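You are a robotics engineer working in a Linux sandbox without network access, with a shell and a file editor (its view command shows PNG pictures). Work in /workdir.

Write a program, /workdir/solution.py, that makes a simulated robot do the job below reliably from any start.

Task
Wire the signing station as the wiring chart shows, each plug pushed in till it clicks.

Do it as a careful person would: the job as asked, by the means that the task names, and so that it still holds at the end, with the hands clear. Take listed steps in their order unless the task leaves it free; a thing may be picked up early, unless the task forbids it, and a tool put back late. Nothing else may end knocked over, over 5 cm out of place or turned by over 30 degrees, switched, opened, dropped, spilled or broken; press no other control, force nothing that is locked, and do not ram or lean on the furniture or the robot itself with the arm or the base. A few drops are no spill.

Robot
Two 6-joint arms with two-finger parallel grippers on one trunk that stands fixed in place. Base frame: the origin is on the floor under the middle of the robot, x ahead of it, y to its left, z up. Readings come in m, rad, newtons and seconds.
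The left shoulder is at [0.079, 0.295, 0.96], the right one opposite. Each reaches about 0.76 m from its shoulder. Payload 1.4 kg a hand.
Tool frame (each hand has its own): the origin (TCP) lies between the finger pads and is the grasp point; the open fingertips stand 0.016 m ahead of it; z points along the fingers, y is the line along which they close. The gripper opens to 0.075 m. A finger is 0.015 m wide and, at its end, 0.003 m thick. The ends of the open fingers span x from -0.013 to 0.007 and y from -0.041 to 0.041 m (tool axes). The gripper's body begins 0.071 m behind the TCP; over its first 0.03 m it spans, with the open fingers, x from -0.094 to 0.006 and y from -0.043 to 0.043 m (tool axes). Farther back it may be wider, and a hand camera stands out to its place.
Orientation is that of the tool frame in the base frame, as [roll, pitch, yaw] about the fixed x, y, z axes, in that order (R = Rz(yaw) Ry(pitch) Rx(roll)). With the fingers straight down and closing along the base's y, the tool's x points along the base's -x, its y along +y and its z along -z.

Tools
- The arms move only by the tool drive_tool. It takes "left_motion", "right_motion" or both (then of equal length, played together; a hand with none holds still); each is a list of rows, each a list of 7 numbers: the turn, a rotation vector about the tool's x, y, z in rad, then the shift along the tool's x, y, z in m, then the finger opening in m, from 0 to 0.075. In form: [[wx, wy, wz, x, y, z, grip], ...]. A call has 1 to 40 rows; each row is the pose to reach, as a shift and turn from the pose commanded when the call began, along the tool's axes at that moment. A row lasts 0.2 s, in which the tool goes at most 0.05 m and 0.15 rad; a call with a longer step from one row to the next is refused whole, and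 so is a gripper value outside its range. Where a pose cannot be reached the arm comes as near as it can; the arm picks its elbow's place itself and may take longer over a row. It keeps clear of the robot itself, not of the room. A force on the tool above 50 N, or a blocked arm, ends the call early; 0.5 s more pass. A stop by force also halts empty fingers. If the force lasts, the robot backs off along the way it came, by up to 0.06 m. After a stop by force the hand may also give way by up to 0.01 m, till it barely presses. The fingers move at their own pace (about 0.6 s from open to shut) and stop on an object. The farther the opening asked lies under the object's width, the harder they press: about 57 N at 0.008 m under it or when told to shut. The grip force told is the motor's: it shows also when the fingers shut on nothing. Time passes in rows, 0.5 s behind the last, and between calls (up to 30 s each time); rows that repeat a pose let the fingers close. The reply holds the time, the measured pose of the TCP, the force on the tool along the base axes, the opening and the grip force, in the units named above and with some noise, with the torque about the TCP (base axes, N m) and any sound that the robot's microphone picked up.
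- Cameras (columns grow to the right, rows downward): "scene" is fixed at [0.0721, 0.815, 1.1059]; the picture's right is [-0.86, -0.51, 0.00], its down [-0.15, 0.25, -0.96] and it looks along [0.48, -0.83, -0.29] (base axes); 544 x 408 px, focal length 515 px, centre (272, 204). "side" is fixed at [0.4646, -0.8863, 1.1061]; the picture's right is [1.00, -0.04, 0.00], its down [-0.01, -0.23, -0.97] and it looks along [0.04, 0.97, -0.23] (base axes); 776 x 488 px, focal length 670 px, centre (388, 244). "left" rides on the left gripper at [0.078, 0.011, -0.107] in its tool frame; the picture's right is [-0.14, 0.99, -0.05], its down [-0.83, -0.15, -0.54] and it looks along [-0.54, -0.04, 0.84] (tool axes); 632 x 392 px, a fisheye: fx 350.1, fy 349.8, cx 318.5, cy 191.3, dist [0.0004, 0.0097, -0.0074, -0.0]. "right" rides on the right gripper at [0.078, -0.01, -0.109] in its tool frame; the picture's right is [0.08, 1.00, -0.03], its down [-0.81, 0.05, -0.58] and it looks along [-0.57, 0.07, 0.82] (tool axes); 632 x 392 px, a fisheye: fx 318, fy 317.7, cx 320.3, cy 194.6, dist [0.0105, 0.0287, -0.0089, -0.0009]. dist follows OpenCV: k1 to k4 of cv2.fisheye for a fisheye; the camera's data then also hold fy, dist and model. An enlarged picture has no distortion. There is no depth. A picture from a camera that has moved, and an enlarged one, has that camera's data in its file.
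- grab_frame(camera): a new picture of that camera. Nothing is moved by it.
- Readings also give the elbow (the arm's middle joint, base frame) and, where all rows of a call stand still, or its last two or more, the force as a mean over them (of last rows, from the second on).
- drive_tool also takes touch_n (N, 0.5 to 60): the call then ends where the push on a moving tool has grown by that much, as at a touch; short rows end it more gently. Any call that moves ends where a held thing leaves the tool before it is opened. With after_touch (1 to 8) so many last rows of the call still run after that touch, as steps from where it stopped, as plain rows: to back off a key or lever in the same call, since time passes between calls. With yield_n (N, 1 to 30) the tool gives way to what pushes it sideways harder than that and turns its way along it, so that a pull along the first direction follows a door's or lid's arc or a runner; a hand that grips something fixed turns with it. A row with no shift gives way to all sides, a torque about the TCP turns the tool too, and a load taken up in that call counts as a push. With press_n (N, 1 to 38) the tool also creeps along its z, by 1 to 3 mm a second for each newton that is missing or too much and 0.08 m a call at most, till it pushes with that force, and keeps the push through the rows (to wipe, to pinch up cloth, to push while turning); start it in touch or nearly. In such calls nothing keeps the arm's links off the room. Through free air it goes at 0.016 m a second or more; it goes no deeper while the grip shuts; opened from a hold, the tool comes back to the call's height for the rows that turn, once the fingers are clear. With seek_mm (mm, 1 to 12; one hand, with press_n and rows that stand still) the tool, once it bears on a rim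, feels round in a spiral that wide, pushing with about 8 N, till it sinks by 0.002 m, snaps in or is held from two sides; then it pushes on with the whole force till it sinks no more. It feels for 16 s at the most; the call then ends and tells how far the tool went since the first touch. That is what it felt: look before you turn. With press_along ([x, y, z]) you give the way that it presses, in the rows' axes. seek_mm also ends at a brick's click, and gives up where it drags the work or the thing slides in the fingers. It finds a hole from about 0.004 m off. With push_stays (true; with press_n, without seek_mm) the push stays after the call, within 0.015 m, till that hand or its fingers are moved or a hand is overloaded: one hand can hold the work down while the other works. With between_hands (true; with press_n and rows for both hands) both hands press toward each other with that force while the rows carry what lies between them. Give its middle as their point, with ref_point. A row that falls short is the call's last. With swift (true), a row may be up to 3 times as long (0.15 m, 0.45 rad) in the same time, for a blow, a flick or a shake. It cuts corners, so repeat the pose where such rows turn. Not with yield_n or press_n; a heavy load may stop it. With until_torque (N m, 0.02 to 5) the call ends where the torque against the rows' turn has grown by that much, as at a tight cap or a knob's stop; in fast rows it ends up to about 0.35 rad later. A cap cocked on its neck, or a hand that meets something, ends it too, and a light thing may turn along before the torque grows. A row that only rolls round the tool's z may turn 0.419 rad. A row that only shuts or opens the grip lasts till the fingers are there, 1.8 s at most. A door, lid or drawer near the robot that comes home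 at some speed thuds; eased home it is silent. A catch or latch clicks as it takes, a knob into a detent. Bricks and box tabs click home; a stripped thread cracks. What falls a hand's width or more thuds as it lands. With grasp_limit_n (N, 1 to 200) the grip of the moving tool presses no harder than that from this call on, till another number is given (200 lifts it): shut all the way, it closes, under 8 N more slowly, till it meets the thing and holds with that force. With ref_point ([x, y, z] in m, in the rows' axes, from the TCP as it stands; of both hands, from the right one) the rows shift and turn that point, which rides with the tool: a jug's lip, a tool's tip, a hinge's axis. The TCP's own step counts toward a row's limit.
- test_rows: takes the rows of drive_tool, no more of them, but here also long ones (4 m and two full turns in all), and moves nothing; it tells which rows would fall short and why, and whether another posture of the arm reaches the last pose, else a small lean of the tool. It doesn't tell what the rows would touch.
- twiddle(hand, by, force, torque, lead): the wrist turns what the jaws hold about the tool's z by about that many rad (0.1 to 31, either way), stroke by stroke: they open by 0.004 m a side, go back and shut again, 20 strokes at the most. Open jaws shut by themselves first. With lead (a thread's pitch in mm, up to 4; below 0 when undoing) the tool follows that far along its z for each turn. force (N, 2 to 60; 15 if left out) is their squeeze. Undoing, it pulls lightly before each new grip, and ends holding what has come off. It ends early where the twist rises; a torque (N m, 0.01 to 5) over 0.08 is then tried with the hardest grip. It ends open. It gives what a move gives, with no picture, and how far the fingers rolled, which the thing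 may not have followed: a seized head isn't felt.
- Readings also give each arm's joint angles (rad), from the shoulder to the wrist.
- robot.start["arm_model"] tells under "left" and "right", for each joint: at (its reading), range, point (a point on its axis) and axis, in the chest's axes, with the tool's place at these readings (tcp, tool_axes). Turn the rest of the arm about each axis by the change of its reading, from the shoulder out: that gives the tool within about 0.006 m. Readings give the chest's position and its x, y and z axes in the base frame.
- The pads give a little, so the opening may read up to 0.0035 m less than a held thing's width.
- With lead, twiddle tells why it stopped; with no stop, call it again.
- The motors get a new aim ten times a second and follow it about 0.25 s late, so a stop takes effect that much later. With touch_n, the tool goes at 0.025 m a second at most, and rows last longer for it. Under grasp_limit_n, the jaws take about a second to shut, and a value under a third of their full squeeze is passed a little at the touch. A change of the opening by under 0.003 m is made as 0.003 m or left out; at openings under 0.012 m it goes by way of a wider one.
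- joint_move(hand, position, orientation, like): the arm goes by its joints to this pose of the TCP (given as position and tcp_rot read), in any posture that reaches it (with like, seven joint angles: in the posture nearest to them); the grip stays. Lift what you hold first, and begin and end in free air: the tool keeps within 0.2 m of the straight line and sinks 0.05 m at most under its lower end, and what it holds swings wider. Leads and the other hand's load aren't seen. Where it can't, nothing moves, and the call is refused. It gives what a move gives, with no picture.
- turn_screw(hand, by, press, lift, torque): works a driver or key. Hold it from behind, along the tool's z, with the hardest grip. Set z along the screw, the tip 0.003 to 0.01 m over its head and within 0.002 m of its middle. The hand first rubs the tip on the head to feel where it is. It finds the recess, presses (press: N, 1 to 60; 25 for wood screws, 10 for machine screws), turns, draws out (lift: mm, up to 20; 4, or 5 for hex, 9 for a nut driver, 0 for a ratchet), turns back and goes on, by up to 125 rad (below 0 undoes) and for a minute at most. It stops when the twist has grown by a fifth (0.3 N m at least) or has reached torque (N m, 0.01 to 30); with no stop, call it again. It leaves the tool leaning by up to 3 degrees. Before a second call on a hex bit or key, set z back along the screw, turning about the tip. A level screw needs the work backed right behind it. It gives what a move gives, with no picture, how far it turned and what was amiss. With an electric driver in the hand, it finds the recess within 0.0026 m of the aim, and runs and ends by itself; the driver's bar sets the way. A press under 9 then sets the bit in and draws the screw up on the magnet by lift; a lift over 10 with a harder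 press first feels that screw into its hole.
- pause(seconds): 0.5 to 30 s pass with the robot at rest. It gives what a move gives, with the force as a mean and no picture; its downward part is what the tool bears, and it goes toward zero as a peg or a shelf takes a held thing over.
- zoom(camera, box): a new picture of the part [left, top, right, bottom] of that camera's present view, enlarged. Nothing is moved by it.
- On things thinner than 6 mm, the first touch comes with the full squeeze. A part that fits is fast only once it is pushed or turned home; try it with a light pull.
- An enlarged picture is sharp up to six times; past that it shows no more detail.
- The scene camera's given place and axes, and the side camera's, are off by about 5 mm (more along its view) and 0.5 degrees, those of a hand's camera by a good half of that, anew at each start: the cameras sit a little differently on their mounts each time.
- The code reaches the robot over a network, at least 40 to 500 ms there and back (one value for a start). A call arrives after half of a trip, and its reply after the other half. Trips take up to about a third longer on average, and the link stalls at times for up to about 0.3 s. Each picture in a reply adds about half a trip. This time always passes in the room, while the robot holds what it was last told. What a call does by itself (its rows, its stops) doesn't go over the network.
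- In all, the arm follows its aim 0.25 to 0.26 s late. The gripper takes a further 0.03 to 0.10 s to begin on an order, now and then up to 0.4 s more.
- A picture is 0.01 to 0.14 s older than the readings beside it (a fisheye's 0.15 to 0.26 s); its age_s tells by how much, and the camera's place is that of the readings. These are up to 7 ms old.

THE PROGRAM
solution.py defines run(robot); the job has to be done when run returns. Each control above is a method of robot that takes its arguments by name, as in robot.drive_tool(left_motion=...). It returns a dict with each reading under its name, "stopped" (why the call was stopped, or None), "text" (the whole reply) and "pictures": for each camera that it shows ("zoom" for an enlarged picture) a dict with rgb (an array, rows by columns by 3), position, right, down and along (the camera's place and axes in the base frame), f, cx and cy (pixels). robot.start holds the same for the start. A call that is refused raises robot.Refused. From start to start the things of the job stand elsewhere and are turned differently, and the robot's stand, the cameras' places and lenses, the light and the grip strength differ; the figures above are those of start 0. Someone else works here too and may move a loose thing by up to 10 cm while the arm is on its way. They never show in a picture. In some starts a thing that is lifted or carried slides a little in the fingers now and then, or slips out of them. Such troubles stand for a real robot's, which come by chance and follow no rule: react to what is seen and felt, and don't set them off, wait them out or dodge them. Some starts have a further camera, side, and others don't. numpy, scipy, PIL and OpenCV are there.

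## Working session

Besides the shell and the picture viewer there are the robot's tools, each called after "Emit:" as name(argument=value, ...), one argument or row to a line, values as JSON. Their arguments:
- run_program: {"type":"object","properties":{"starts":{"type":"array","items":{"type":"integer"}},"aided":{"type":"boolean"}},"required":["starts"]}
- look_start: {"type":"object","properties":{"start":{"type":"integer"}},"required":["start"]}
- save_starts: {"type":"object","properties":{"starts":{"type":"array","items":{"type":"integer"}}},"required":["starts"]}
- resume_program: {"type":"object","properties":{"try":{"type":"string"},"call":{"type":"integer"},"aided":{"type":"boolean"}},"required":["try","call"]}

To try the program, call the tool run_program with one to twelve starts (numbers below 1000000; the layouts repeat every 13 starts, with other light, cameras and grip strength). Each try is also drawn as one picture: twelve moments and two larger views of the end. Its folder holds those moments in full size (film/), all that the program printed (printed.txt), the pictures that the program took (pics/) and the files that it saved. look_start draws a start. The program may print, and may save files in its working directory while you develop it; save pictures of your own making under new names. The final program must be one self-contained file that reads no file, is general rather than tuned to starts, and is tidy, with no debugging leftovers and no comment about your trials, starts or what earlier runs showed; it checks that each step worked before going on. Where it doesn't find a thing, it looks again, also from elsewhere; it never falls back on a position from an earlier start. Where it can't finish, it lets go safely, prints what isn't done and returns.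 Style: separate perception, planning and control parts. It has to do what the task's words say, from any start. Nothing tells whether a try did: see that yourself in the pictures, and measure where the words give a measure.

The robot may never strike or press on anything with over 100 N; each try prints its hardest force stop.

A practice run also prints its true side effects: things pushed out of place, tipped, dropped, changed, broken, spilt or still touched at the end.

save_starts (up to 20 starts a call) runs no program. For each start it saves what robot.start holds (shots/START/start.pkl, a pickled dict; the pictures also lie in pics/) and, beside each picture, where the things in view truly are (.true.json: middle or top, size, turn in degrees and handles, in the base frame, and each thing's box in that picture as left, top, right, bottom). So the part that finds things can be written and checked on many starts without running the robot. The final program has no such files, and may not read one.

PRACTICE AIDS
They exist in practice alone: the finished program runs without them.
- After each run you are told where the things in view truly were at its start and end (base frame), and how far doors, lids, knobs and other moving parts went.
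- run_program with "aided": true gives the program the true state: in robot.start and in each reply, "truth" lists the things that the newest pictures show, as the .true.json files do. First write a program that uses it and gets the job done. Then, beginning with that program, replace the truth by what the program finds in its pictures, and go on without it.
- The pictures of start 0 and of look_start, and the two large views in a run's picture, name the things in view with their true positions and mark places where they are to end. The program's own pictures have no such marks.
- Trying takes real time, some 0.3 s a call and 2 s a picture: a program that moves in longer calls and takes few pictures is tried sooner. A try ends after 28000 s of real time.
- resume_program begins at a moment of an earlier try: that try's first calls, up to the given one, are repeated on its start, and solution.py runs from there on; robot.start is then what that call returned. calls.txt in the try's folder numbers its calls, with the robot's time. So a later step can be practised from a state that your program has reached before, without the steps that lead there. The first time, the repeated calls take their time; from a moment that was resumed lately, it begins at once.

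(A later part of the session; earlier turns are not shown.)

```bash
cd /workdir; cat dev/src/f_control.py
```

```text
# ======================================================================================
# Control
# ======================================================================================


class Setback(Exception):
    """A step did not work out."""


class Hand:
    """One arm with its gripper and camera. Poses are true ones, in the station frame."""

    SETTLING_ROWS = 3
    STIFFNESS = np.array([80, 80, 80, 10, 10, 10])
    # The full force is cut down where an aim would lead a joint (rad) or the tool (m) by more.
    FULL_FORCE, MOST_BEND, MOST_LEAD = 20, 0.44, 0.175
    LAGS = np.outer([-1, 1], [0.004, 0.016, 0.012, 0.011, 0.011, 0.01])
    LEAST_RUN = np.array([0.008, 0.015, 0.015, 0.02, 0.02, 0.02])

    def __init__(self, robot, side, calibration):
        self.robot, self.side, self.calibration = robot, side, calibration
        self.sign = 1 if side == "left" else -1
        self.arm = calibration.arms[side]
        self.lens = robot.start["pictures"][side]
        self.told_mount = inverse(self.arm.tool) @ camera_frame(self.lens)
        self.mount = self.told_mount
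        self.command, self.aim = self.arm.tool, self.arm.rest
        self.grip = FULLY_OPEN
        # How far each joint stays behind its aim after turning backward (row 0) or forward (row 1).
        self.lags = self.LAGS.copy()
        self.sounds = ""
        self.read(robot.start)

    def read(self, reply):
        told = frame(Rotation.from_euler("xyz", reply[f"{self.side}_tcp_rot"]).as_matrix(),
                     reply[f"{self.side}_position"])
        joints = np.array(reply[f"{self.side}_joint angles"])[Kinematics.JOINTS]
        reached, jacobian = self.arm.forward(joints)
        weights = np.repeat([10, 1], 3)
        self.joints = joints + np.linalg.lstsq(np.r_[weights[:, None] * jacobian, np.eye(6)],
                                               np.r_[weights * difference(told, reached), np.zeros(6)])[0]
        self.gap = reply[f"{self.side}_finger_gap"]
        self.force = np.array(reply[f"{self.side}_wrist_force"]) @ self.calibration.station[:3, :3]  #DBG

    def call(self, control, **arguments):
        try:
            reply = getattr(self.robot, control)(**arguments)
        except self.robot.Refused as refusal:
            raise Setback(str(refusal)) from refusal
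        self.sounds += str(reply.get("heard") or "")
        return reply

    def forward(self, joints):
        return self.calibration.forward(self.side, joints)

    @property
    def pose(self):
        return self.forward(self.joints)[0]

    def solve(self, pose, seed=None):
        return self.arm.solve(pose, self.joints if seed is None else seed, self.forward)

    def row(self, aim):
        local = difference(inverse(self.command) @ self.arm.forward(aim)[0], np.eye(4))
        return [*local[3:].tolist(), *local[:3].tolist(), float(self.grip)]

    def can_reach(self, poses):
        """Tells whether the joints allow the poses and the arm keeps clear of the robot in them."""
        path = [self.solve(pose, Calibration.TYPICAL_JOINTS) for pose in poses]
        for joints, pose in zip(path, poses):
            if (np.abs(difference(self.forward(joints)[0], pose)).max() > 1e-3
                    or np.abs(joints - self.arm.limits).min() < 0.12):
                return False
        reply = self.call("test_rows", **{f"{self.side}_motion": list(map(self.row, path))})
        dbg("test", reply["text"][:200])  #DBG
        return "fall short" not in reply["text"]

    def play(self, aims):
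        """Sends joint aims as rows, one for each unless the step is too long, and lets the arm settle."""
        path, last = [], self.aim
        for aim in list(aims) + [aims[-1]] * self.SETTLING_ROWS:
            step = difference(self.arm.forward(aim)[0], self.arm.forward(last)[0])
            count = 1 + int(max(np.linalg.norm(step[:3]) / 0.045, np.linalg.norm(step[3:]) / 0.135))
            path += list(np.linspace(last, aim, count + 1)[1:])
            last = aim
        for first in range(0, len(path), 40):
            part = path[first:first + 40]
            reply = self.call("drive_tool", **{f"{self.side}_motion": list(map(self.row, part))})
            self.read(reply)
            cut_short = reply["stopped"] or "out of reach" in reply["text"]
            self.aim = self.joints if cut_short else part[-1]
            self.command = self.arm.forward(self.aim)[0]
            if cut_short:
                raise Setback(reply["stopped"] or "the arm does not reach")

    def move(self, *goals, speed=0.15):
        """Goes through poses in straight lines, leading each joint by its lag, and learns the lags."""
        start, joints, aims = self.pose, self.joints, []
        lead, travel = np.clip(self.aim - joints, *2 * self.LAGS), np.zeros(6)
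        for goal in goals:
            step = difference(goal, start)
            count = 1 + int(max(np.linalg.norm(step[:3]), np.linalg.norm(step[3:]) / 5) / (0.2 * speed))
            for share in np.linspace(0, 1, count + 1)[1:]:
                turn = self.solve(nudged(start, share * step), joints) - joints
                joints, travel = joints + turn, np.where(turn * travel < 0, 0, travel) + turn
                lead = np.where(np.abs(travel) > 0.001, np.choose(travel > 0, self.lags), lead)
                aims.append(joints + lead)
            start = goal
        self.play(aims)
        lags = np.clip(self.aim - self.joints, *2 * self.LAGS)
        self.lags = np.where([travel < -0.02, travel > 0.02], (self.lags + lags) / 2, self.lags)

    def close_in(self, goal, way, look, tries):
        """Comes to a pose along `way`, again and again, till it is hit well enough.

        Every joint takes the same run-up each time, so that its friction and play repeat and can
        be made up for. `look` gives the true pose, the goal as seen now and whether it is hit.
        """
        run = self.solve(goal) - self.solve(shifted(goal, -0.014 * unit(way)))
        run = np.copysign(np.maximum(np.abs(run), self.LEAST_RUN), run)
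        lead = np.choose(run > 0, self.lags)
        slack = np.choose(run < 0, self.lags) - lead
        for attempt in range(tries):
            joints = self.solve(goal)
            start = joints + lead - run
            self.play([start + slack] * 3 + list(np.linspace(start, joints + lead, 5)))
            tool, goal, hit = look(attempt)
            if hit:
                return True
            lead = lead + (joints - self.solve(tool)).clip(-0.03, 0.03) * (0.5 if attempt else 0.8)
        return False

    def presser(self, point=FINGERTIP):
        """A function that pushes ahead with `force` at the tool's `point` while it goes through `steps`.

        A step is a shift from here and a turn about the point. Every joint's aim leads by its
        share of the force, so the soft wrist stays straight.
        """
        start, joints, lead = self.pose @ frame(origin=point), self.joints, self.aim - self.joints

        def aim(step, force):
            goal = self.solve(nudged(start, step) @ frame(origin=-point), joints)
            pose, jacobian = self.forward(goal)
            bend = jacobian.T @ np.r_[X, np.cross(pose[:3, :3] @ point, X)] / self.STIFFNESS
            most = min(self.MOST_BEND / np.abs(bend).max(),
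                       self.MOST_LEAD / np.linalg.norm(jacobian[:3] @ bend))
            return goal + lead + bend * force * min(1, most / self.FULL_FORCE)

        def press(force, *steps):
            aims = [aim(step, force) for step in steps]
            rise = np.linspace(self.aim, aims[0], 3 + int(np.abs(aims[0] - self.aim).max() / 0.08))
            self.play(list(rise[1:-1]) + aims)

        return press

        """Moves the fingers; if that call is cut short, a second one lets them get there."""
        self.grip = min(opening, FULLY_OPEN)
        try:
            self.play([self.aim])
        except Setback:
            self.play([self.aim])

    def picture(self, width, toward=FINGERTIP):
        """An enlarged picture, `width` wide at unit distance, around a point in the tool frame."""
        lens, (height, across) = self.lens, self.lens["rgb"].shape[:2]
        local = apply(inverse(self.mount), toward)
        corners = local[:2] / max(local[2], 1e-3) + np.outer([-1, 1], [width / 2, 0.05])
        if lens.get("model") == "fisheye":
            corners = unit(corners) * np.arctan(np.linalg.norm(corners, axis=1, keepdims=True))
        corners = np.sort(corners * lens["f"] + (lens["cx"], lens["cy"]), axis=0)
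        low = np.clip(corners[0], 0, (across - 40, height - 40))
        high = np.clip(corners[1], low + 40, (across, height))
        reply = self.call("zoom", camera=self.side, box=np.r_[low, high].astype(int).tolist())
        data = reply["pictures"]["zoom"]
        self.joints = self.arm.solve(camera_frame(data) @ inverse(self.told_mount), self.joints)
        return Picture(data, self.side, self.joints, self.gap, self.mount)
```

```bash
cd /workdir; cat dev/src/g_job.py
```

```text
class Job:
    """The steps of the job. Each of them raises Setback if it does not work out."""

    # Poses of the left hand in the base frame (position, yaw, lean); the right hand mirrors them.
    PARKED = (0.27, 0.32, 1.02), 0, 0.15
    OVER_TABLE = [((0.26, 0.24, 0.9), 0, 0), ((0.29, 0.16, 0.87), 0, 0), ((0.24, 0.1, 0.87), 0, 0),
                  ((0.29, 0.2, 0.87), -0.8, 0)]
    FACING_STATION = [((0.31, 0.22, 0.95), -0.3, 0.44), ((0.31, 0.08, 0.97), 0, 0.44),
                      ((0.34, 0.15, 0.9), 0, 0.55), ((0.34, -0.02, 0.92), 0, 0.55)]
    STAND_OFF = 0.0015
    MOST_EFFORTS = 9

    def __init__(self, robot):
        self.calibration = Calibration({side: Kinematics(robot.start, side) for side in ("left", "right")})
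        self.hands = [Hand(robot, side, self.calibration) for side in self.calibration.arms]
        self.hand = None  # the hand at work; the other one is parked
        self.held = None  # the plug in its fingers, in the tool frame
        self.wiring = []  # the colour for each socket
        self.plugged = {}  # the plug that sits in each socket, home or not
        self.clicked = set()  # the sockets whose plugs were heard to click
        self.efforts = [0] * len(SOCKETS)  # how often each socket's plug has been worked on
        self.trouble = "none"  # the last setback

    @property
    def home(self):
        """The sockets whose plugs have clicked and were last seen fully in."""
        return {k for k, plug in self.plugged.items() if k in self.clicked and plug.gap < 0.003}

    @property
    def scale(self):
        return self.calibration.scale

    def open_sockets(self, colour):
        return [k for k, wanted in enumerate(self.wiring) if wanted == colour and k not in self.plugged]

    # ---- getting about

    def go_to(self, position, yaw, lean):
        sign = self.hand.sign
        self.hand.move(inverse(self.calibration.station)
                       @ hand_pose(np.multiply(position, (1, sign, 1)), sign * yaw, lean))

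    def use(self, hand):
        """Parks the hand at work, unless it is the one wanted."""
        if self.hand not in (None, hand):
            self.go_to(*self.PARKED)
        self.hand = hand

    def nearest_hands(self, *points):
        spots = apply(self.calibration.station, points)
        return sorted(self.hands, key=lambda hand: np.linalg.norm(spots - hand.arm.points[0], axis=1).max())

    def look(self, width, toward=(0, 0, 0.03)):
        picture = self.hand.picture(width, toward)
        self.calibration.locate(picture, self.held.parts() if self.held else (), self.plugged)
        dbg("look", self.hand.side, picture.matched, "%d/%d/%d m%.1f" % picture.stats[:4], list(picture.sockets), self.calibration.state[:5])  #DBG
        return picture

    # ---- finding things

    def calibrate(self, hand):
        """Finds how the camera sits on the hand, then where the hand is against the station."""
        calibration = self.calibration
        self.use(hand)
        for pose in self.OVER_TABLE:
            self.go_to(*pose)
            mount = find_mount(hand.picture(0.8))
            dbg("MOUNT", mount is not None)  #DBG
            if mount is not None:
                hand.mount = mount
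                break
        before = calibration.state, calibration.spread
        for pose in self.FACING_STATION:
            self.go_to(*pose)
            picture = self.look(2.2)
            rec(self, picture, "s")  #DBG
            if picture.matched:
                hand.move(hand_pose((-0.09, 0.06 * hand.sign, 0.11), 0, 0.6))
                picture = self.look(1.8)
                rec(self, picture, "c")  #DBG
                if len(picture.sockets) >= 3:
                    return
                dbg("SETBACK calibration")  #DBG
                calibration.state, calibration.spread = before
        raise Setback("the station is not found")

    def read_chart(self):
        for x, y, lean in ((-0.07, 0, 1.08), (-0.05, 0.06, 1.15), (-0.09, -0.06, 1.0), (-0.02, 0, 1.0)):
            self.use(self.nearest_hands(y * Y)[0] if y else self.hand)
            self.hand.move(hand_pose((x, y, 0.31), 0, lean))
            picture = self.look(1.6)
            rec(self, picture, "chart")  #DBG
            self.wiring = read_wiring(picture) or []
            if self.wiring:
                return
            dbg("SETBACK chart")  #DBG
        raise Setback("the chart cannot be read")

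    def survey(self, socket, effort):
        """Looks over the table, from more places if need be, till this lead's loose plugs are seen."""
        sockets, plugged, scene = self.open_sockets(self.wiring[socket]), list(self.plugged.values()), None
        middle = np.mean([socket_middle(k, self.scale)[1] for k in sockets])
        views = [(-0.13, 0, 0), (-0.15, 0.09, -0.4), (-0.15, -0.09, 0.4), (-0.2, 0.15, 0), (-0.2, -0.15, 0)]
        for x, y, yaw in np.roll(views, -(effort // 2), 0):
            place = np.array([x, np.clip(middle + y, -0.33, 0.33), 0.17])
            self.use(self.nearest_hands(place)[0])
            self.hand.move(hand_pose(place, yaw, 0.1))
            picture, loose = self.look(2.2, (0.015, 0, 0.03)), {}
            for colour in filter(self.open_sockets, KINDS):
                loose |= pair_up(find_plugs(picture, colour, self.scale, plugged), self.open_sockets(colour))
            rec(self, picture, "survey", sorted(loose.values(), key=lambda g: g is not loose.get(socket)))  #DBG
            dbg("SURVEY", socket, sum(k in loose for k in sockets), {k: np.r_[g.middle[:2], heading(g.pose)].round(3).tolist() for k, g in loose.items()})  #DBG
            if socket in loose:
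                cords = find_cords(picture, self.scale, plugged, loose.values())
                scene = Scene(self.scale, plugged, loose, cords)
            if all(k in loose for k in sockets):
                break
        if not scene:
            raise Setback("the plug is not found on the table")
        return scene

    def see_held(self):
        """Checks that the plug is still in the fingers and finds it. Returns the tool's true pose."""
        if self.hand.gap < 0.003:
            raise Setback("the plug has slipped out")
        picture = self.look(1.2, (-0.008, 0, 0.03))
        guess = self.held.at(picture.tool @ self.held.clamped().pose)
        plug = track_held(picture, guess)
        rec(self, picture, "held", [plug or guess])  #DBG
        if plug is None:
            raise Setback("the plug is not seen in the fingers")
        self.held = plug.at(inverse(picture.tool) @ plug.pose)
        dbg_held(self, picture, plug)  #DBG
        return picture.tool

    def see_socket(self, socket):
        """Notes the plug that sits in the socket, if any. Tells whether it is plainly full or empty."""
        shape = Plug(self.wiring[socket], self.scale).seated(socket)
        picture = self.look(1.2, apply(inverse(self.hand.pose), shape.middle))
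        for depth in (shape.nose[0], 0.005):
            plug = track_plug(picture, shape.before(socket, depth), (0.003, 0.001, 0.0003, 0.02, 0.03, 0.02))
            rec(self, picture, "seated", [plug or shape])  #DBG
            dbg("SEATED", socket, round(picture.fitting, 2), plug and ((plug.middle - shape.middle) * 1e3, ypr(plug.pose)))  #DBG
            if plug and plug.tip[0] > 0 and np.linalg.norm((plug.tip - shape.tip)[1:]) < 0.005:
                self.plugged[socket] = plug
                return plug.gap < 0.003
        return socket in picture.sockets

    def inspect(self, socket):
        """Goes and looks at a socket, from more sides if it is in doubt."""
        self.plugged.pop(socket, None)
        for aside in (0, 0.035, -0.035):
            place = socket_middle(socket, self.scale) + (-0.05, aside, 0.065)
            self.use(self.nearest_hands(place)[0])
            self.hand.move(hand_pose(place, -10 * aside, 0.45))
            if self.see_socket(socket):
                break

    # ---- handling a plug

    def take(self, grasp):
        """Brings the fingers down on both sides of the plug and closes them."""
        hand, plug, miss = self.hand, grasp.plug, None
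        hover = 2 * plug.half[2] + 0.001

        def look(attempt, height=hover):
            nonlocal plug, miss
            picture = self.look(1.2)
            found = track_plug(picture, plug, (0.003, 0.003, 0.0007, 0.05, 0.05, 0.05))
            rec(self, picture, "take", [found or plug])  #DBG
            if found is None:
                raise Setback("the plug is no longer where it lay")
            plug, goal = found, shifted(grasp.tool(found), height * Z)
            miss = (apply(picture.tool, FINGERTIP) - apply(goal, FINGERTIP)) @ plug.level().pose[:3, :3]
            dbg("TAKE", round(height * 1e3), round(picture.fitting, 2), "miss", miss * 1e3, "at", plug.middle * 1e3, ypr(plug.pose), hand.force)  #DBG
            allowed = np.array([0.002, max(0.6 * grasp.play, 0.0008), 0.004]) * (1 + 0.15 * attempt)
            return picture.tool, goal, (np.abs(miss) < allowed).all()

        hand.grip = grasp.opening
        hand.move(*(shifted(grasp.tool(plug), height * Z) for height in (0.09, 0.05, 0.04)))
        look(0, 0.04)
        hand.close_in(shifted(grasp.tool(plug), hover * Z), -Z, look, 7)
        lower, depth = hand.presser(), hover
        for _ in range(2):
            depth += min(miss[2], 0.004)
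            lower(0, step_of(-depth * Z))
            tool = look(0, 0)[0]
            if miss[2] < 0.0012:
                break
        if miss[2] > 0.003:
            raise Setback("a finger has come down on something")
        hand.set_grip(0)
        self.held, hand.sounds = plug.at(inverse(tool) @ plug.pose).clamped(), ""
        if hand.gap > grasp.width:
            hand.set_grip(0)
        dbg("GAP", round((hand.gap - grasp.width) * 1e3, 1))  #DBG
        if not -0.004 < hand.gap - grasp.width < 0.001:
            raise Setback("the fingers have not closed on the plug alone")

    def tool_for(self, plug):
        """The tool pose that brings the held plug to the pose of `plug`."""
        return plug.pose @ inverse(self.held.pose)

    def carry(self, goal, height):
        """Goes to a tool pose at this height, or over the plugs in the sockets if any are on the way."""
        poses = [self.hand.pose, goal]
        low, high = sorted(pose[1, 3] for pose in poses)
        if any(low - 0.035 < plug.middle[1] < high + 0.035 for plug in self.plugged.values()):
            height = 0.075
        self.hand.move(*(shifted(pose, max(height - pose[2, 3], 0) * Z) for pose in poses), goal, speed=0.08)

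    def let_go(self):
        """Opens the fingers a little and raises the hand."""
        hand = self.hand
        if hand.grip == 0:
            hand.set_grip(hand.gap + 0.014)
        self.held, pose = None, hand.pose
        if pose[2, 3] < 0.09:
            hand.move(shifted(pose, (-0.003, 0, 0.02)), shifted(pose, (-0.015, 0, 0.105 - pose[2, 3])),
                      speed=0.07)
        hand.set_grip(FULLY_OPEN)

    def lay_down(self, tool):
        self.hand.move(shifted(tool, 0.012 * Z), speed=0.07)
        self.hand.move(shifted(tool, 0.001 * Z), speed=0.04)
        self.let_go()

    def shift(self, grasp, goal):
        """Takes hold of a plug or its cord and draws it, just over the table, to a better place."""
        hand, tool = self.hand, grasp.tool(grasp.plug)
        hand.grip = grasp.opening
        hand.move(*(shifted(tool, height * Z) for height in (0.09, 0.04, 0.017)), speed=0.1)
        miss = apply(self.look(1.6).tool, FINGERTIP) - apply(tool, FINGERTIP)
        hand.presser()(0, step_of(-miss * (X + Y)), step_of(-miss - 0.002 * Z))
        rec(self, self.look(1.6), "cord", [grasp.plug])  #DBG
        hand.set_grip(0)
        dbg("GAP", round(hand.gap * 1e3, 1))  #DBG
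        if not 0.0005 < hand.gap < grasp.width + 0.003:
            raise Setback("the fingers have not closed on the lead alone")
        hand.move(shifted(hand.pose, 0.012 * Z), speed=0.06)
        self.lay_down(shifted(goal, 0.001 * Z))

    def line_up(self, socket, offset):
        """Brings the held plug's tip right before the socket. Returns where the tip is, or None."""
        wanted, tip = self.held.before(socket, -self.STAND_OFF), None

        def look(attempt):
            nonlocal tip
            tool = self.see_held()
            tip = apply(tool, self.held.tip)
            allowed = np.array([0.0015, 0.0005, 0.0006]) * (1 + 0.12 * attempt)
            hit = (np.abs(tip - wanted.tip - offset) < allowed).all() or tip[0] > 0.002
            return tool, shifted(self.tool_for(wanted), offset), hit

        hit = self.hand.close_in(shifted(self.tool_for(wanted), offset), X - 0.4 * Z, look, 10)
        return tip if hit else None

    def enter(self, socket, tip):
        """Pushes the lined-up plug lightly, and tells whether its nose has gone into the socket."""
        press, touch = self.hand.presser(self.held.tip), max(0.001 - tip[0], 0)
        for force, depth in ((0, 0), (1, 0.001), (4, 0.003)):
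            step = step_of((touch + depth) * X)
            press(force, step)
            dbg("PUSH", force, self.hand.sounds)  #DBG
        for round_, force in enumerate((8, 12, 15)):
            press(force, *wiggle(step, 0.7, round_))
            press(0.5, step)
            depth, aside, up = apply(self.see_held(), self.held.tip) - socket_middle(socket, self.scale)
            if "snap" in self.hand.sounds or depth > 0.0025 and np.hypot(aside, up) < 0.0035:
                return True
            if np.hypot(aside, up) > 0.002:
                break
        dbg("MISSED")  #DBG
        press(0, step_of(0 * X))
        press(-1.5, step_of(-0.005 * X))
        return False

    def push_home(self, socket):
        """Works the plug into the socket that it sits in till it clicks, and lets go of it."""
        hand = self.hand
        self.plugged[socket] = plug = self.held.at(hand.pose @ self.held.pose)
        press, home = hand.presser(self.held.tip), step_of(np.clip(plug.gap, 0, 0.012) * X)
        for round_ in range(4 if socket in self.clicked else 10):
            if round_:
                press(0.8 * Hand.FULL_FORCE, *wiggle(home, (1.3, 1, 0.7)[round_ % 3], round_))
                dbg("PUSH", f"w{round_}", hand.sounds, apply(hand.pose, self.held.tip)[0] * 1e3, hand.force)  #DBG
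            press(Hand.FULL_FORCE, home if round_ else home / 2, home)
            dbg("PUSH", f"s{round_}", hand.sounds, apply(hand.pose, self.held.tip)[0] * 1e3, hand.force)  #DBG
            if "snap" in hand.sounds:
                self.clicked.add(socket)
                break
        press(0.3, home)
        self.see_held()  #DBG
        self.let_go()
        if not self.see_socket(socket):
            self.inspect(socket)
        if socket not in self.home:
            raise Setback("the plug has not clicked home")

    def plug_in(self, socket, scene):
        """Lifts the held plug off the table, finds the socket with it and pushes it home."""
        self.hand.move(shifted(self.hand.pose, 0.025 * Z), speed=0.06)
        self.see_held()
        self.carry(self.tool_for(self.held.before(socket, -0.025)), 0.045)
        self.see_held()
        self.clicked.discard(socket)
        for aside, up in ((0, 0), (0, -1.2), (0, 1.2), (1, 0), (-1, 0)):
            if not scene.is_clear(self.tool_for(self.held.seated(socket)), self.hand.gap, -0.004):
                raise Setback("the plug sits badly in the fingers")
            tip = self.line_up(socket, np.array([0, aside, up]) / 1000)
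            if tip is None:
                raise Setback("the plug cannot be lined up with its socket")
            if self.enter(socket, tip):
                return self.push_home(socket)
        raise Setback("the plug does not go in")

    # ---- the job

    def first_in_reach(self, options, socket, effort):
        """Takes up a hand, now and then the farther one, and returns the first option that it reaches.

        `options` is a function that gives pairs of a grasp and the tool pose to take it to.
        """
        for best, _ in itertools.islice(options(), 1):
            hands = self.nearest_hands(best.plug.middle, socket_middle(socket, self.scale))
            for hand in hands[::-1] if effort % 4 == 2 else hands:
                self.use(hand)
                for grasp, goal in itertools.islice(options(), 50):
                    tool = grasp.tool(grasp.plug)
                    if hand.can_reach([shifted(tool, (-0.012, 0, z)) for z in (0.09, 0.015)] + [tool, goal]):
                        return grasp, goal
        return None, None

    def wire(self, socket, effort, plug, scene):
        """Plugs a plug in, pushes it again, or lays it where it can be taken from behind."""
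        def plugging():
            return ((grasp, grasp.tool(plug.seated(socket))) for grasp in scene.plugging_grasps(plug))

        if effort % 4 < 3 or socket in self.plugged:
            grasp, _ = self.first_in_reach(plugging, socket, effort)
            if grasp:
                dbg("WIRE", "again" if socket in self.plugged else plug.colour, socket, self.hand.side, plug.middle, "play", round(grasp.play * 1e3, 1), "cost", round(grasp.cost, 1))  #DBG
                self.take(grasp)
                return self.push_home(socket) if socket in self.plugged else self.plug_in(socket, scene)
        if socket not in self.plugged:
            grasp, goal = self.first_in_reach(lambda: scene.shifts(plug, socket), socket, 0)
            if grasp:
                dbg("SHIFT", plug.colour, socket, self.hand.side, plug.middle, "play", round(grasp.play * 1e3, 1), "cost", round(grasp.cost, 1), plug.middle[:2], (goal @ inverse(grasp.hold))[:2, 3])  #DBG
                return self.shift(grasp, goal)
        raise Setback("the plug cannot be reached")

    def work_on(self, socket, may_wait=True):
        """Makes one try at a socket's plug, or at another plug that has to go before it."""
        effort = self.efforts[socket]
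        self.efforts[socket] += 1
        if effort:
            self.inspect(socket)
        if socket in self.home:
            return
        if socket in self.plugged:
            others = [plug for k, plug in self.plugged.items() if k != socket]
            return self.wire(socket, effort, self.plugged[socket], Scene(self.scale, others, {}, {}))
        scene = self.survey(socket, effort)
        first = scene.first_to_plug(socket, self.wiring, [k for k in scene.loose if self.efforts[k] >= 3])
        if may_wait and first != socket:
            self.efforts[socket] = effort
            return self.work_on(first, may_wait=False)
        self.wire(socket, effort, scene.loose[socket], scene)

    def recover(self):
        """After a setback: lays down the plug that the hand holds, unless it sits in a socket."""
        hand = self.hand
        with contextlib.suppress(Setback):
            if self.held and hand.gap > 0.003:
                plug = self.held.at(hand.pose @ self.held.pose)
                lowest = min(filled(plug.parts())[:, 2].min(), apply(hand.pose, FINGERTIP)[2] - 0.002)
                if plug.tip[0] < 0.002 and lowest > 0.008:
                    self.lay_down(shifted(hand.pose, (min(-0.05 - plug.tip[0], 0), 0, -lowest)))
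        with contextlib.suppress(Setback):
            self.let_go()

    def attempt(self, step, *arguments, tries=1):
        """Runs a step, clearing up after each setback, and tells whether it worked.

        A picture that a fit cannot cope with counts as a setback, too.
        """
        for _ in range(tries):
            try:
                step(*arguments)
                return True
            except (Setback, ValueError, IndexError, QhullError, cv2.error) as setback:
                dbg("SETBACK", setback if isinstance(setback, Setback) else "NUMERIC " + __import__("traceback").format_exc())  #DBG
                self.trouble = str(setback)
                self.recover()
        return False

    def wire_station(self):
        """Plugs in the short, inner leads first, then looks all sockets over and mends what is amiss."""
        order = sorted(range(len(SOCKETS)),
                       key=lambda k: (np.ptp(lead_ends(k, self.wiring)), abs(socket_middle(k, 1)[1])))

        def left():
            return [k for k in order if k not in self.home and self.efforts[k] < self.MOST_EFFORTS]

        while left():
            while left():
                self.attempt(self.work_on, min(left(), key=lambda k: self.efforts[k] // 3))
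            for socket in range(len(SOCKETS)):
                self.attempt(self.inspect, socket, tries=2)

    def run(self):
        try:
            self.hand = self.hands[-1]
            if all(self.attempt(self.calibrate, hand, tries=2) for hand in self.hands):
                if self.attempt(self.read_chart, tries=2):
                    self.wire_station()
        finally:
            self.recover()
            self.attempt(self.use, None, tries=2)
        missing = [f"the {colour} plug in socket {k + 1} from the left"
                   for k, colour in enumerate(self.wiring) if k not in self.home]
        if missing or not self.wiring:
            print(f"Not done: {', '.join(missing) or 'all of the wiring'}. Last setback: {self.trouble}.")
        else:
            print("All plugs have clicked home.")


@_wrap  #DBG
def run(robot):
    Job(robot).run()
```

Emit:
run_program(
  starts=[208,201,212,213,214,215,216,217],
)

```text
start 208: the program ran to its end; ended at 1225 s after 708 calls; force stops 1, the hardest at 50 N; side effects: none; picture: runs/031_start208/film.png
truly, at the start (base frame, m): white lead middle [0.279, 0.134, 0.741]; white plug middle [0.427, 0.01, 0.743], turned -74.0 degrees; white plug middle [0.336, 0.352, 0.743], turned -42.0 degrees; yellow lead middle [0.377, 0.261, 0.741]; yellow plug middle [0.427, 0.188, 0.744], turned -107.0 degrees; yellow plug middle [0.465, 0.301, 0.744], turned -97.0 degrees; red lead middle [0.358, -0.11, 0.74]; red plug middle [0.407, 0.068, 0.743], turned -65.0 degrees; red plug middle [0.525, -0.189, 0.743], turned -65.0 degrees; blue lead middle [0.413, -0.105, 0.741]; blue plug middle [0.449, -0.012, 0.745], turned -52.0 degrees; blue plug middle [0.496, -0.116, 0.745], turned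 -49.0 degrees
truly, at the end (base frame, m): white lead middle [0.377, 0.239, 0.751]; white plug middle [0.463, 0.107, 0.747], turned -64.0 degrees; white plug middle [0.477, 0.405, 0.776], turned -78.0 degrees; yellow lead middle [0.445, 0.206, 0.769]; yellow plug middle [0.526, 0.168, 0.776], turned -78.0 degrees; yellow plug middle [0.504, 0.273, 0.776], turned -78.0 degrees; red lead middle [0.46, -0.09, 0.753]; red plug middle [0.545, 0.073, 0.776], turned -78.0 degrees; red plug middle [0.602, -0.205, 0.776], turned -79.0 degrees; blue lead middle [0.497, -0.043, 0.768]; blue plug middle [0.557, 0.026, 0.776], turned -78.0 degrees; blue plug middle [0.579, -0.084, 0.777], turned -78.0 degrees
Not done: the white plug in socket 4 from the left. Last setback: the fingers have not closed on the plug alone.

start 201: the program ran to its end; ended at 1055 s after 759 calls; force stops 0; side effects: none; picture: runs/031_start201/film.png
truly, at the start (base frame, m): white lead middle [0.214, 0.268, 0.736]; white plug middle [0.334, 0.157, 0.739], turned -62.0 degrees; white plug middle [0.304, 0.38, 0.739], turned -128.0 degrees; yellow lead middle [0.339, 0.271, 0.737]; yellow plug middle [0.427, 0.252, 0.74], turned -72.0 degrees; yellow plug middle [0.387, 0.291, 0.74], turned -121.0 degrees; red lead middle [0.323, -0.101, 0.736]; red plug middle [0.39, 0.048, 0.739], turned -79.0 degrees; red plug middle [0.492, -0.182, 0.739], turned -77.0 degrees; blue lead middle [0.369, -0.073, 0.737]; blue plug middle [0.413, -0.001, 0.741], turned -83.0 degrees; blue plug middle [0.465, -0.109, 0.741], turned -79.0 degrees; cream cleaner middle [0.477, 0.645, 0.841], turned -36.0 degrees
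truly, at the end (base frame, m): white lead middle [0.348, 0.268, 0.749]; white plug middle [0.485, 0.147, 0.773], turned -82.0 degrees; white plug middle [0.444, 0.434, 0.774], turned -81.0 degrees; yellow lead middle [0.399, 0.239, 0.766]; yellow plug middle [0.478, 0.197, 0.773], turned -82.0 degrees; yellow plug middle [0.463, 0.301, 0.774], turned -82.0 degrees; red lead middle [0.396, -0.058, 0.749]; red plug middle [0.492, 0.098, 0.773], turned -82.0 degrees; red plug middle [0.532, -0.183, 0.774], turned -81.0 degrees; blue lead middle [0.437, -0.02, 0.764]; blue plug middle [0.501, 0.048, 0.773], turned -82.0 degrees; blue plug middle [0.516, -0.06, 0.774], turned -82.0 degrees; cream cleaner middle [0.477, 0.645, 0.841], turned -36.0 degrees
All plugs have clicked home.

start 212: the program ran to its end; ended at 748 s after 443 calls; force stops 0; side effects: none; picture: runs/031_start212/film.png
truly, at the start (base frame, m): white lead middle [0.271, 0.286, 0.749]; white plug middle [0.464, 0.259, 0.752], turned -60.0 degrees; white plug middle [0.296, 0.428, 0.752], turned -80.0 degrees; yellow lead middle [0.324, 0.273, 0.749]; yellow plug middle [0.402, 0.303, 0.752], turned -30.0 degrees; yellow plug middle [0.33, 0.361, 0.752], turned -38.0 degrees; red lead middle [0.297, -0.041, 0.749]; red plug middle [0.329, 0.098, 0.752], turned -95.0 degrees; red plug middle [0.485, -0.18, 0.752], turned -106.0 degrees; blue lead middle [0.385, 0.049, 0.749]; blue plug middle [0.456, 0.074, 0.753], turned -113.0 degrees; blue plug middle [0.459, 0.015, 0.753], turned -75.0 degrees; oven cleaner can middle [0.558, -0.355, 0.854], turned -18.0 degrees; vacuum flask middle [0.625, 0.572, 0.879], turned 99.0 degrees
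truly, at the end (base frame, m): white lead middle [0.365, 0.292, 0.759]; white plug middle [0.509, 0.178, 0.784], turned -78.0 degrees; white plug middle [0.449, 0.462, 0.784], turned -78.0 degrees; yellow lead middle [0.418, 0.263, 0.777]; yellow plug middle [0.499, 0.226, 0.785], turned -78.0 degrees; yellow plug middle [0.477, 0.33, 0.785], turned -78.0 degrees; red lead middle [0.436, -0.034, 0.76]; red plug middle [0.519, 0.13, 0.785], turned -78.0 degrees; red plug middle [0.578, -0.147, 0.784], turned -78.0 degrees; blue lead middle [0.471, 0.013, 0.777]; blue plug middle [0.531, 0.083, 0.785], turned -78.0 degrees; blue plug middle [0.554, -0.026, 0.785], turned -78.0 degrees; oven cleaner can middle [0.558, -0.355, 0.854], turned -18.0 degrees; vacuum flask middle [0.625, 0.572, 0.879], turned 99.0 degrees
All plugs have clicked home.

start 213: the program ran to its end; ended at 1006 s after 542 calls; force stops 0; side effects: none; picture: runs/031_start213/film.png
truly, at the start (base frame, m): white lead middle [0.445, 0.165, 0.751]; white plug middle [0.462, -0.011, 0.754], turned -124.0 degrees; white plug middle [0.544, 0.257, 0.754], turned -108.0 degrees; yellow lead middle [0.336, 0.103, 0.752]; yellow plug middle [0.363, 0.02, 0.755], turned -143.0 degrees; yellow plug middle [0.414, 0.084, 0.755], turned -134.0 degrees; red lead middle [0.253, -0.175, 0.751]; red plug middle [0.442, -0.092, 0.754], turned -104.0 degrees; red plug middle [0.262, -0.369, 0.754], turned -130.0 degrees; blue lead middle [0.349, -0.242, 0.752]; blue plug middle [0.421, -0.291, 0.756], turned -163.0 degrees; blue plug middle [0.34, -0.325, 0.756], turned -145.0 degrees
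truly, at the end (base frame, m): white lead middle [0.448, 0.087, 0.764]; white plug middle [0.494, -0.089, 0.787], turned -103.0 degrees; white plug middle [0.561, 0.194, 0.787], turned -103.0 degrees; yellow lead middle [0.448, 0.026, 0.778]; yellow plug middle [0.505, -0.042, 0.787], turned -103.0 degrees; yellow plug middle [0.53, 0.062, 0.788], turned -103.0 degrees; red lead middle [0.338, -0.244, 0.763]; red plug middle [0.483, -0.136, 0.787], turned -104.0 degrees; red plug middle [0.418, -0.413, 0.788], turned -103.0 degrees; blue lead middle [0.39, -0.222, 0.78]; blue plug middle [0.474, -0.184, 0.788], turned -103.0 degrees; blue plug middle [0.448, -0.293, 0.788], turned -103.0 degrees
All plugs have clicked home.

start 214: the program ran to its end; ended at 781 s after 471 calls; force stops 0; side effects: none; picture: runs/031_start214/film.png
truly, at the start (base frame, m): white lead middle [0.211, 0.267, 0.736]; white plug middle [0.336, 0.157, 0.739], turned -67.0 degrees; white plug middle [0.309, 0.381, 0.739], turned -120.0 degrees; yellow lead middle [0.339, 0.267, 0.737]; yellow plug middle [0.419, 0.251, 0.74], turned -66.0 degrees; yellow plug middle [0.401, 0.3, 0.74], turned -105.0 degrees; red lead middle [0.323, -0.101, 0.736]; red plug middle [0.39, 0.048, 0.739], turned -80.0 degrees; red plug middle [0.492, -0.182, 0.739], turned -74.0 degrees; blue lead middle [0.373, -0.074, 0.737]; blue plug middle [0.42, 0.0, 0.741], turned -80.0 degrees; blue plug middle [0.464, -0.105, 0.741], turned -73.0 degrees
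truly, at the end (base frame, m): white lead middle [0.348, 0.268, 0.747]; white plug middle [0.485, 0.147, 0.773], turned -82.0 degrees; white plug middle [0.443, 0.434, 0.773], turned -81.0 degrees; yellow lead middle [0.399, 0.239, 0.766]; yellow plug middle [0.478, 0.197, 0.773], turned -82.0 degrees; yellow plug middle [0.463, 0.301, 0.773], turned -82.0 degrees; red lead middle [0.396, -0.058, 0.748]; red plug middle [0.492, 0.097, 0.773], turned -82.0 degrees; red plug middle [0.532, -0.183, 0.773], turned -81.0 degrees; blue lead middle [0.435, -0.018, 0.764]; blue plug middle [0.501, 0.048, 0.773], turned -82.0 degrees; blue plug middle [0.516, -0.06, 0.773], turned -82.0 degrees; cream cleaner middle [0.475, 0.645, 0.841], turned -36.0 degrees
All plugs have clicked home.

start 215: the program ran to its end; ended at 855 s after 481 calls; force stops 0; side effects: none; picture: runs/031_start215/film.png
truly, at the start (base frame, m): white lead middle [0.322, 0.366, 0.747]; white plug middle [0.339, 0.184, 0.75], turned -110.0 degrees; white plug middle [0.484, 0.415, 0.75], turned -153.0 degrees; yellow lead middle [0.355, 0.306, 0.747]; yellow plug middle [0.397, 0.239, 0.75], turned -105.0 degrees; yellow plug middle [0.448, 0.327, 0.75], turned -108.0 degrees; red lead middle [0.306, -0.072, 0.747]; red plug middle [0.402, 0.119, 0.75], turned -61.0 degrees; red plug middle [0.408, -0.155, 0.75], turned -42.0 degrees; blue lead middle [0.35, 0.026, 0.748]; blue plug middle [0.443, 0.037, 0.751], turned -121.0 degrees; blue plug middle [0.384, -0.059, 0.751], turned -119.0 degrees
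truly, at the end (base frame, m): white lead middle [0.375, 0.285, 0.758]; white plug middle [0.507, 0.157, 0.783], turned -84.0 degrees; white plug middle [0.478, 0.447, 0.782], turned -84.0 degrees; yellow lead middle [0.426, 0.252, 0.776]; yellow plug middle [0.502, 0.205, 0.783], turned -84.0 degrees; yellow plug middle [0.491, 0.312, 0.783], turned -84.0 degrees; red lead middle [0.41, -0.04, 0.76]; red plug middle [0.512, 0.11, 0.783], turned -84.0 degrees; red plug middle [0.54, -0.173, 0.783], turned -84.0 degrees; blue lead middle [0.452, -0.002, 0.775]; blue plug middle [0.518, 0.062, 0.782], turned -84.0 degrees; blue plug middle [0.529, -0.05, 0.783], turned -84.0 degrees
All plugs have clicked home.

start 216: the program ran to its end; ended at 772 s after 472 calls; force stops 0; side effects: none; picture: runs/031_start216/film.png
truly, at the start (base frame, m): white lead middle [0.272, 0.194, 0.746]; white plug middle [0.438, 0.105, 0.748], turned -99.0 degrees; white plug middle [0.35, 0.34, 0.748], turned -75.0 degrees; yellow lead middle [0.37, 0.151, 0.746]; yellow plug middle [0.419, 0.057, 0.749], turned -123.0 degrees; yellow plug middle [0.449, 0.204, 0.749], turned -97.0 degrees; red lead middle [0.261, -0.156, 0.745]; red plug middle [0.319, -0.013, 0.748], turned -76.0 degrees; red plug middle [0.44, -0.217, 0.748], turned -71.0 degrees; blue lead middle [0.361, -0.124, 0.746]; blue plug middle [0.446, -0.073, 0.75], turned -92.0 degrees; blue plug middle [0.419, -0.195, 0.75], turned -100.0 degrees
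truly, at the end (base frame, m): white lead middle [0.372, 0.177, 0.756]; white plug middle [0.497, 0.043, 0.781], turned -86.0 degrees; white plug middle [0.476, 0.333, 0.781], turned -85.0 degrees; yellow lead middle [0.419, 0.143, 0.772]; yellow plug middle [0.493, 0.09, 0.78], turned -86.0 degrees; yellow plug middle [0.485, 0.198, 0.781], turned -86.0 degrees; red lead middle [0.394, -0.157, 0.757]; red plug middle [0.5, -0.005, 0.781], turned -85.0 degrees; red plug middle [0.521, -0.288, 0.781], turned -86.0 degrees; blue lead middle [0.437, -0.114, 0.773]; blue plug middle [0.506, -0.053, 0.781], turned -86.0 degrees; blue plug middle [0.513, -0.166, 0.781], turned -86.0 degrees
All plugs have clicked home.

start 217: the program ran to its end; ended at 992 s after 493 calls; force stops 0; side effects: none; picture: runs/031_start217/film.png
truly, at the start (base frame, m): white lead middle [0.317, 0.118, 0.744]; white plug middle [0.382, -0.064, 0.747], turned -98.0 degrees; white plug middle [0.452, 0.302, 0.747], turned -73.0 degrees; yellow lead middle [0.371, 0.044, 0.745]; yellow plug middle [0.465, 0.009, 0.748], turned -100.0 degrees; yellow plug middle [0.419, 0.07, 0.748], turned -103.0 degrees; red lead middle [0.217, -0.223, 0.744]; red plug middle [0.351, -0.131, 0.747], turned -105.0 degrees; red plug middle [0.321, -0.378, 0.747], turned -120.0 degrees; blue lead middle [0.314, -0.203, 0.745]; blue plug middle [0.386, -0.166, 0.749], turned -107.0 degrees; blue plug middle [0.383, -0.276, 0.749], turned -112.0 degrees; wiring chart middle [0.729, -0.175, 0.908], turned -98.0 degrees
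truly, at the end (base frame, m): white lead middle [0.376, 0.097, 0.756]; white plug middle [0.477, -0.059, 0.779], turned -96.0 degrees; white plug middle [0.507, 0.23, 0.78], turned -96.0 degrees; yellow lead middle [0.418, 0.052, 0.773]; yellow plug middle [0.481, -0.012, 0.78], turned -97.0 degrees; yellow plug middle [0.492, 0.096, 0.78], turned -96.0 degrees; red lead middle [0.343, -0.24, 0.755]; red plug middle [0.472, -0.107, 0.78], turned -96.0 degrees; red plug middle [0.442, -0.389, 0.779], turned -96.0 degrees; blue lead middle [0.391, -0.204, 0.771]; blue plug middle [0.469, -0.154, 0.78], turned -96.0 degrees; blue plug middle [0.457, -0.267, 0.78], turned -95.0 degrees
All plugs have clicked home.
```

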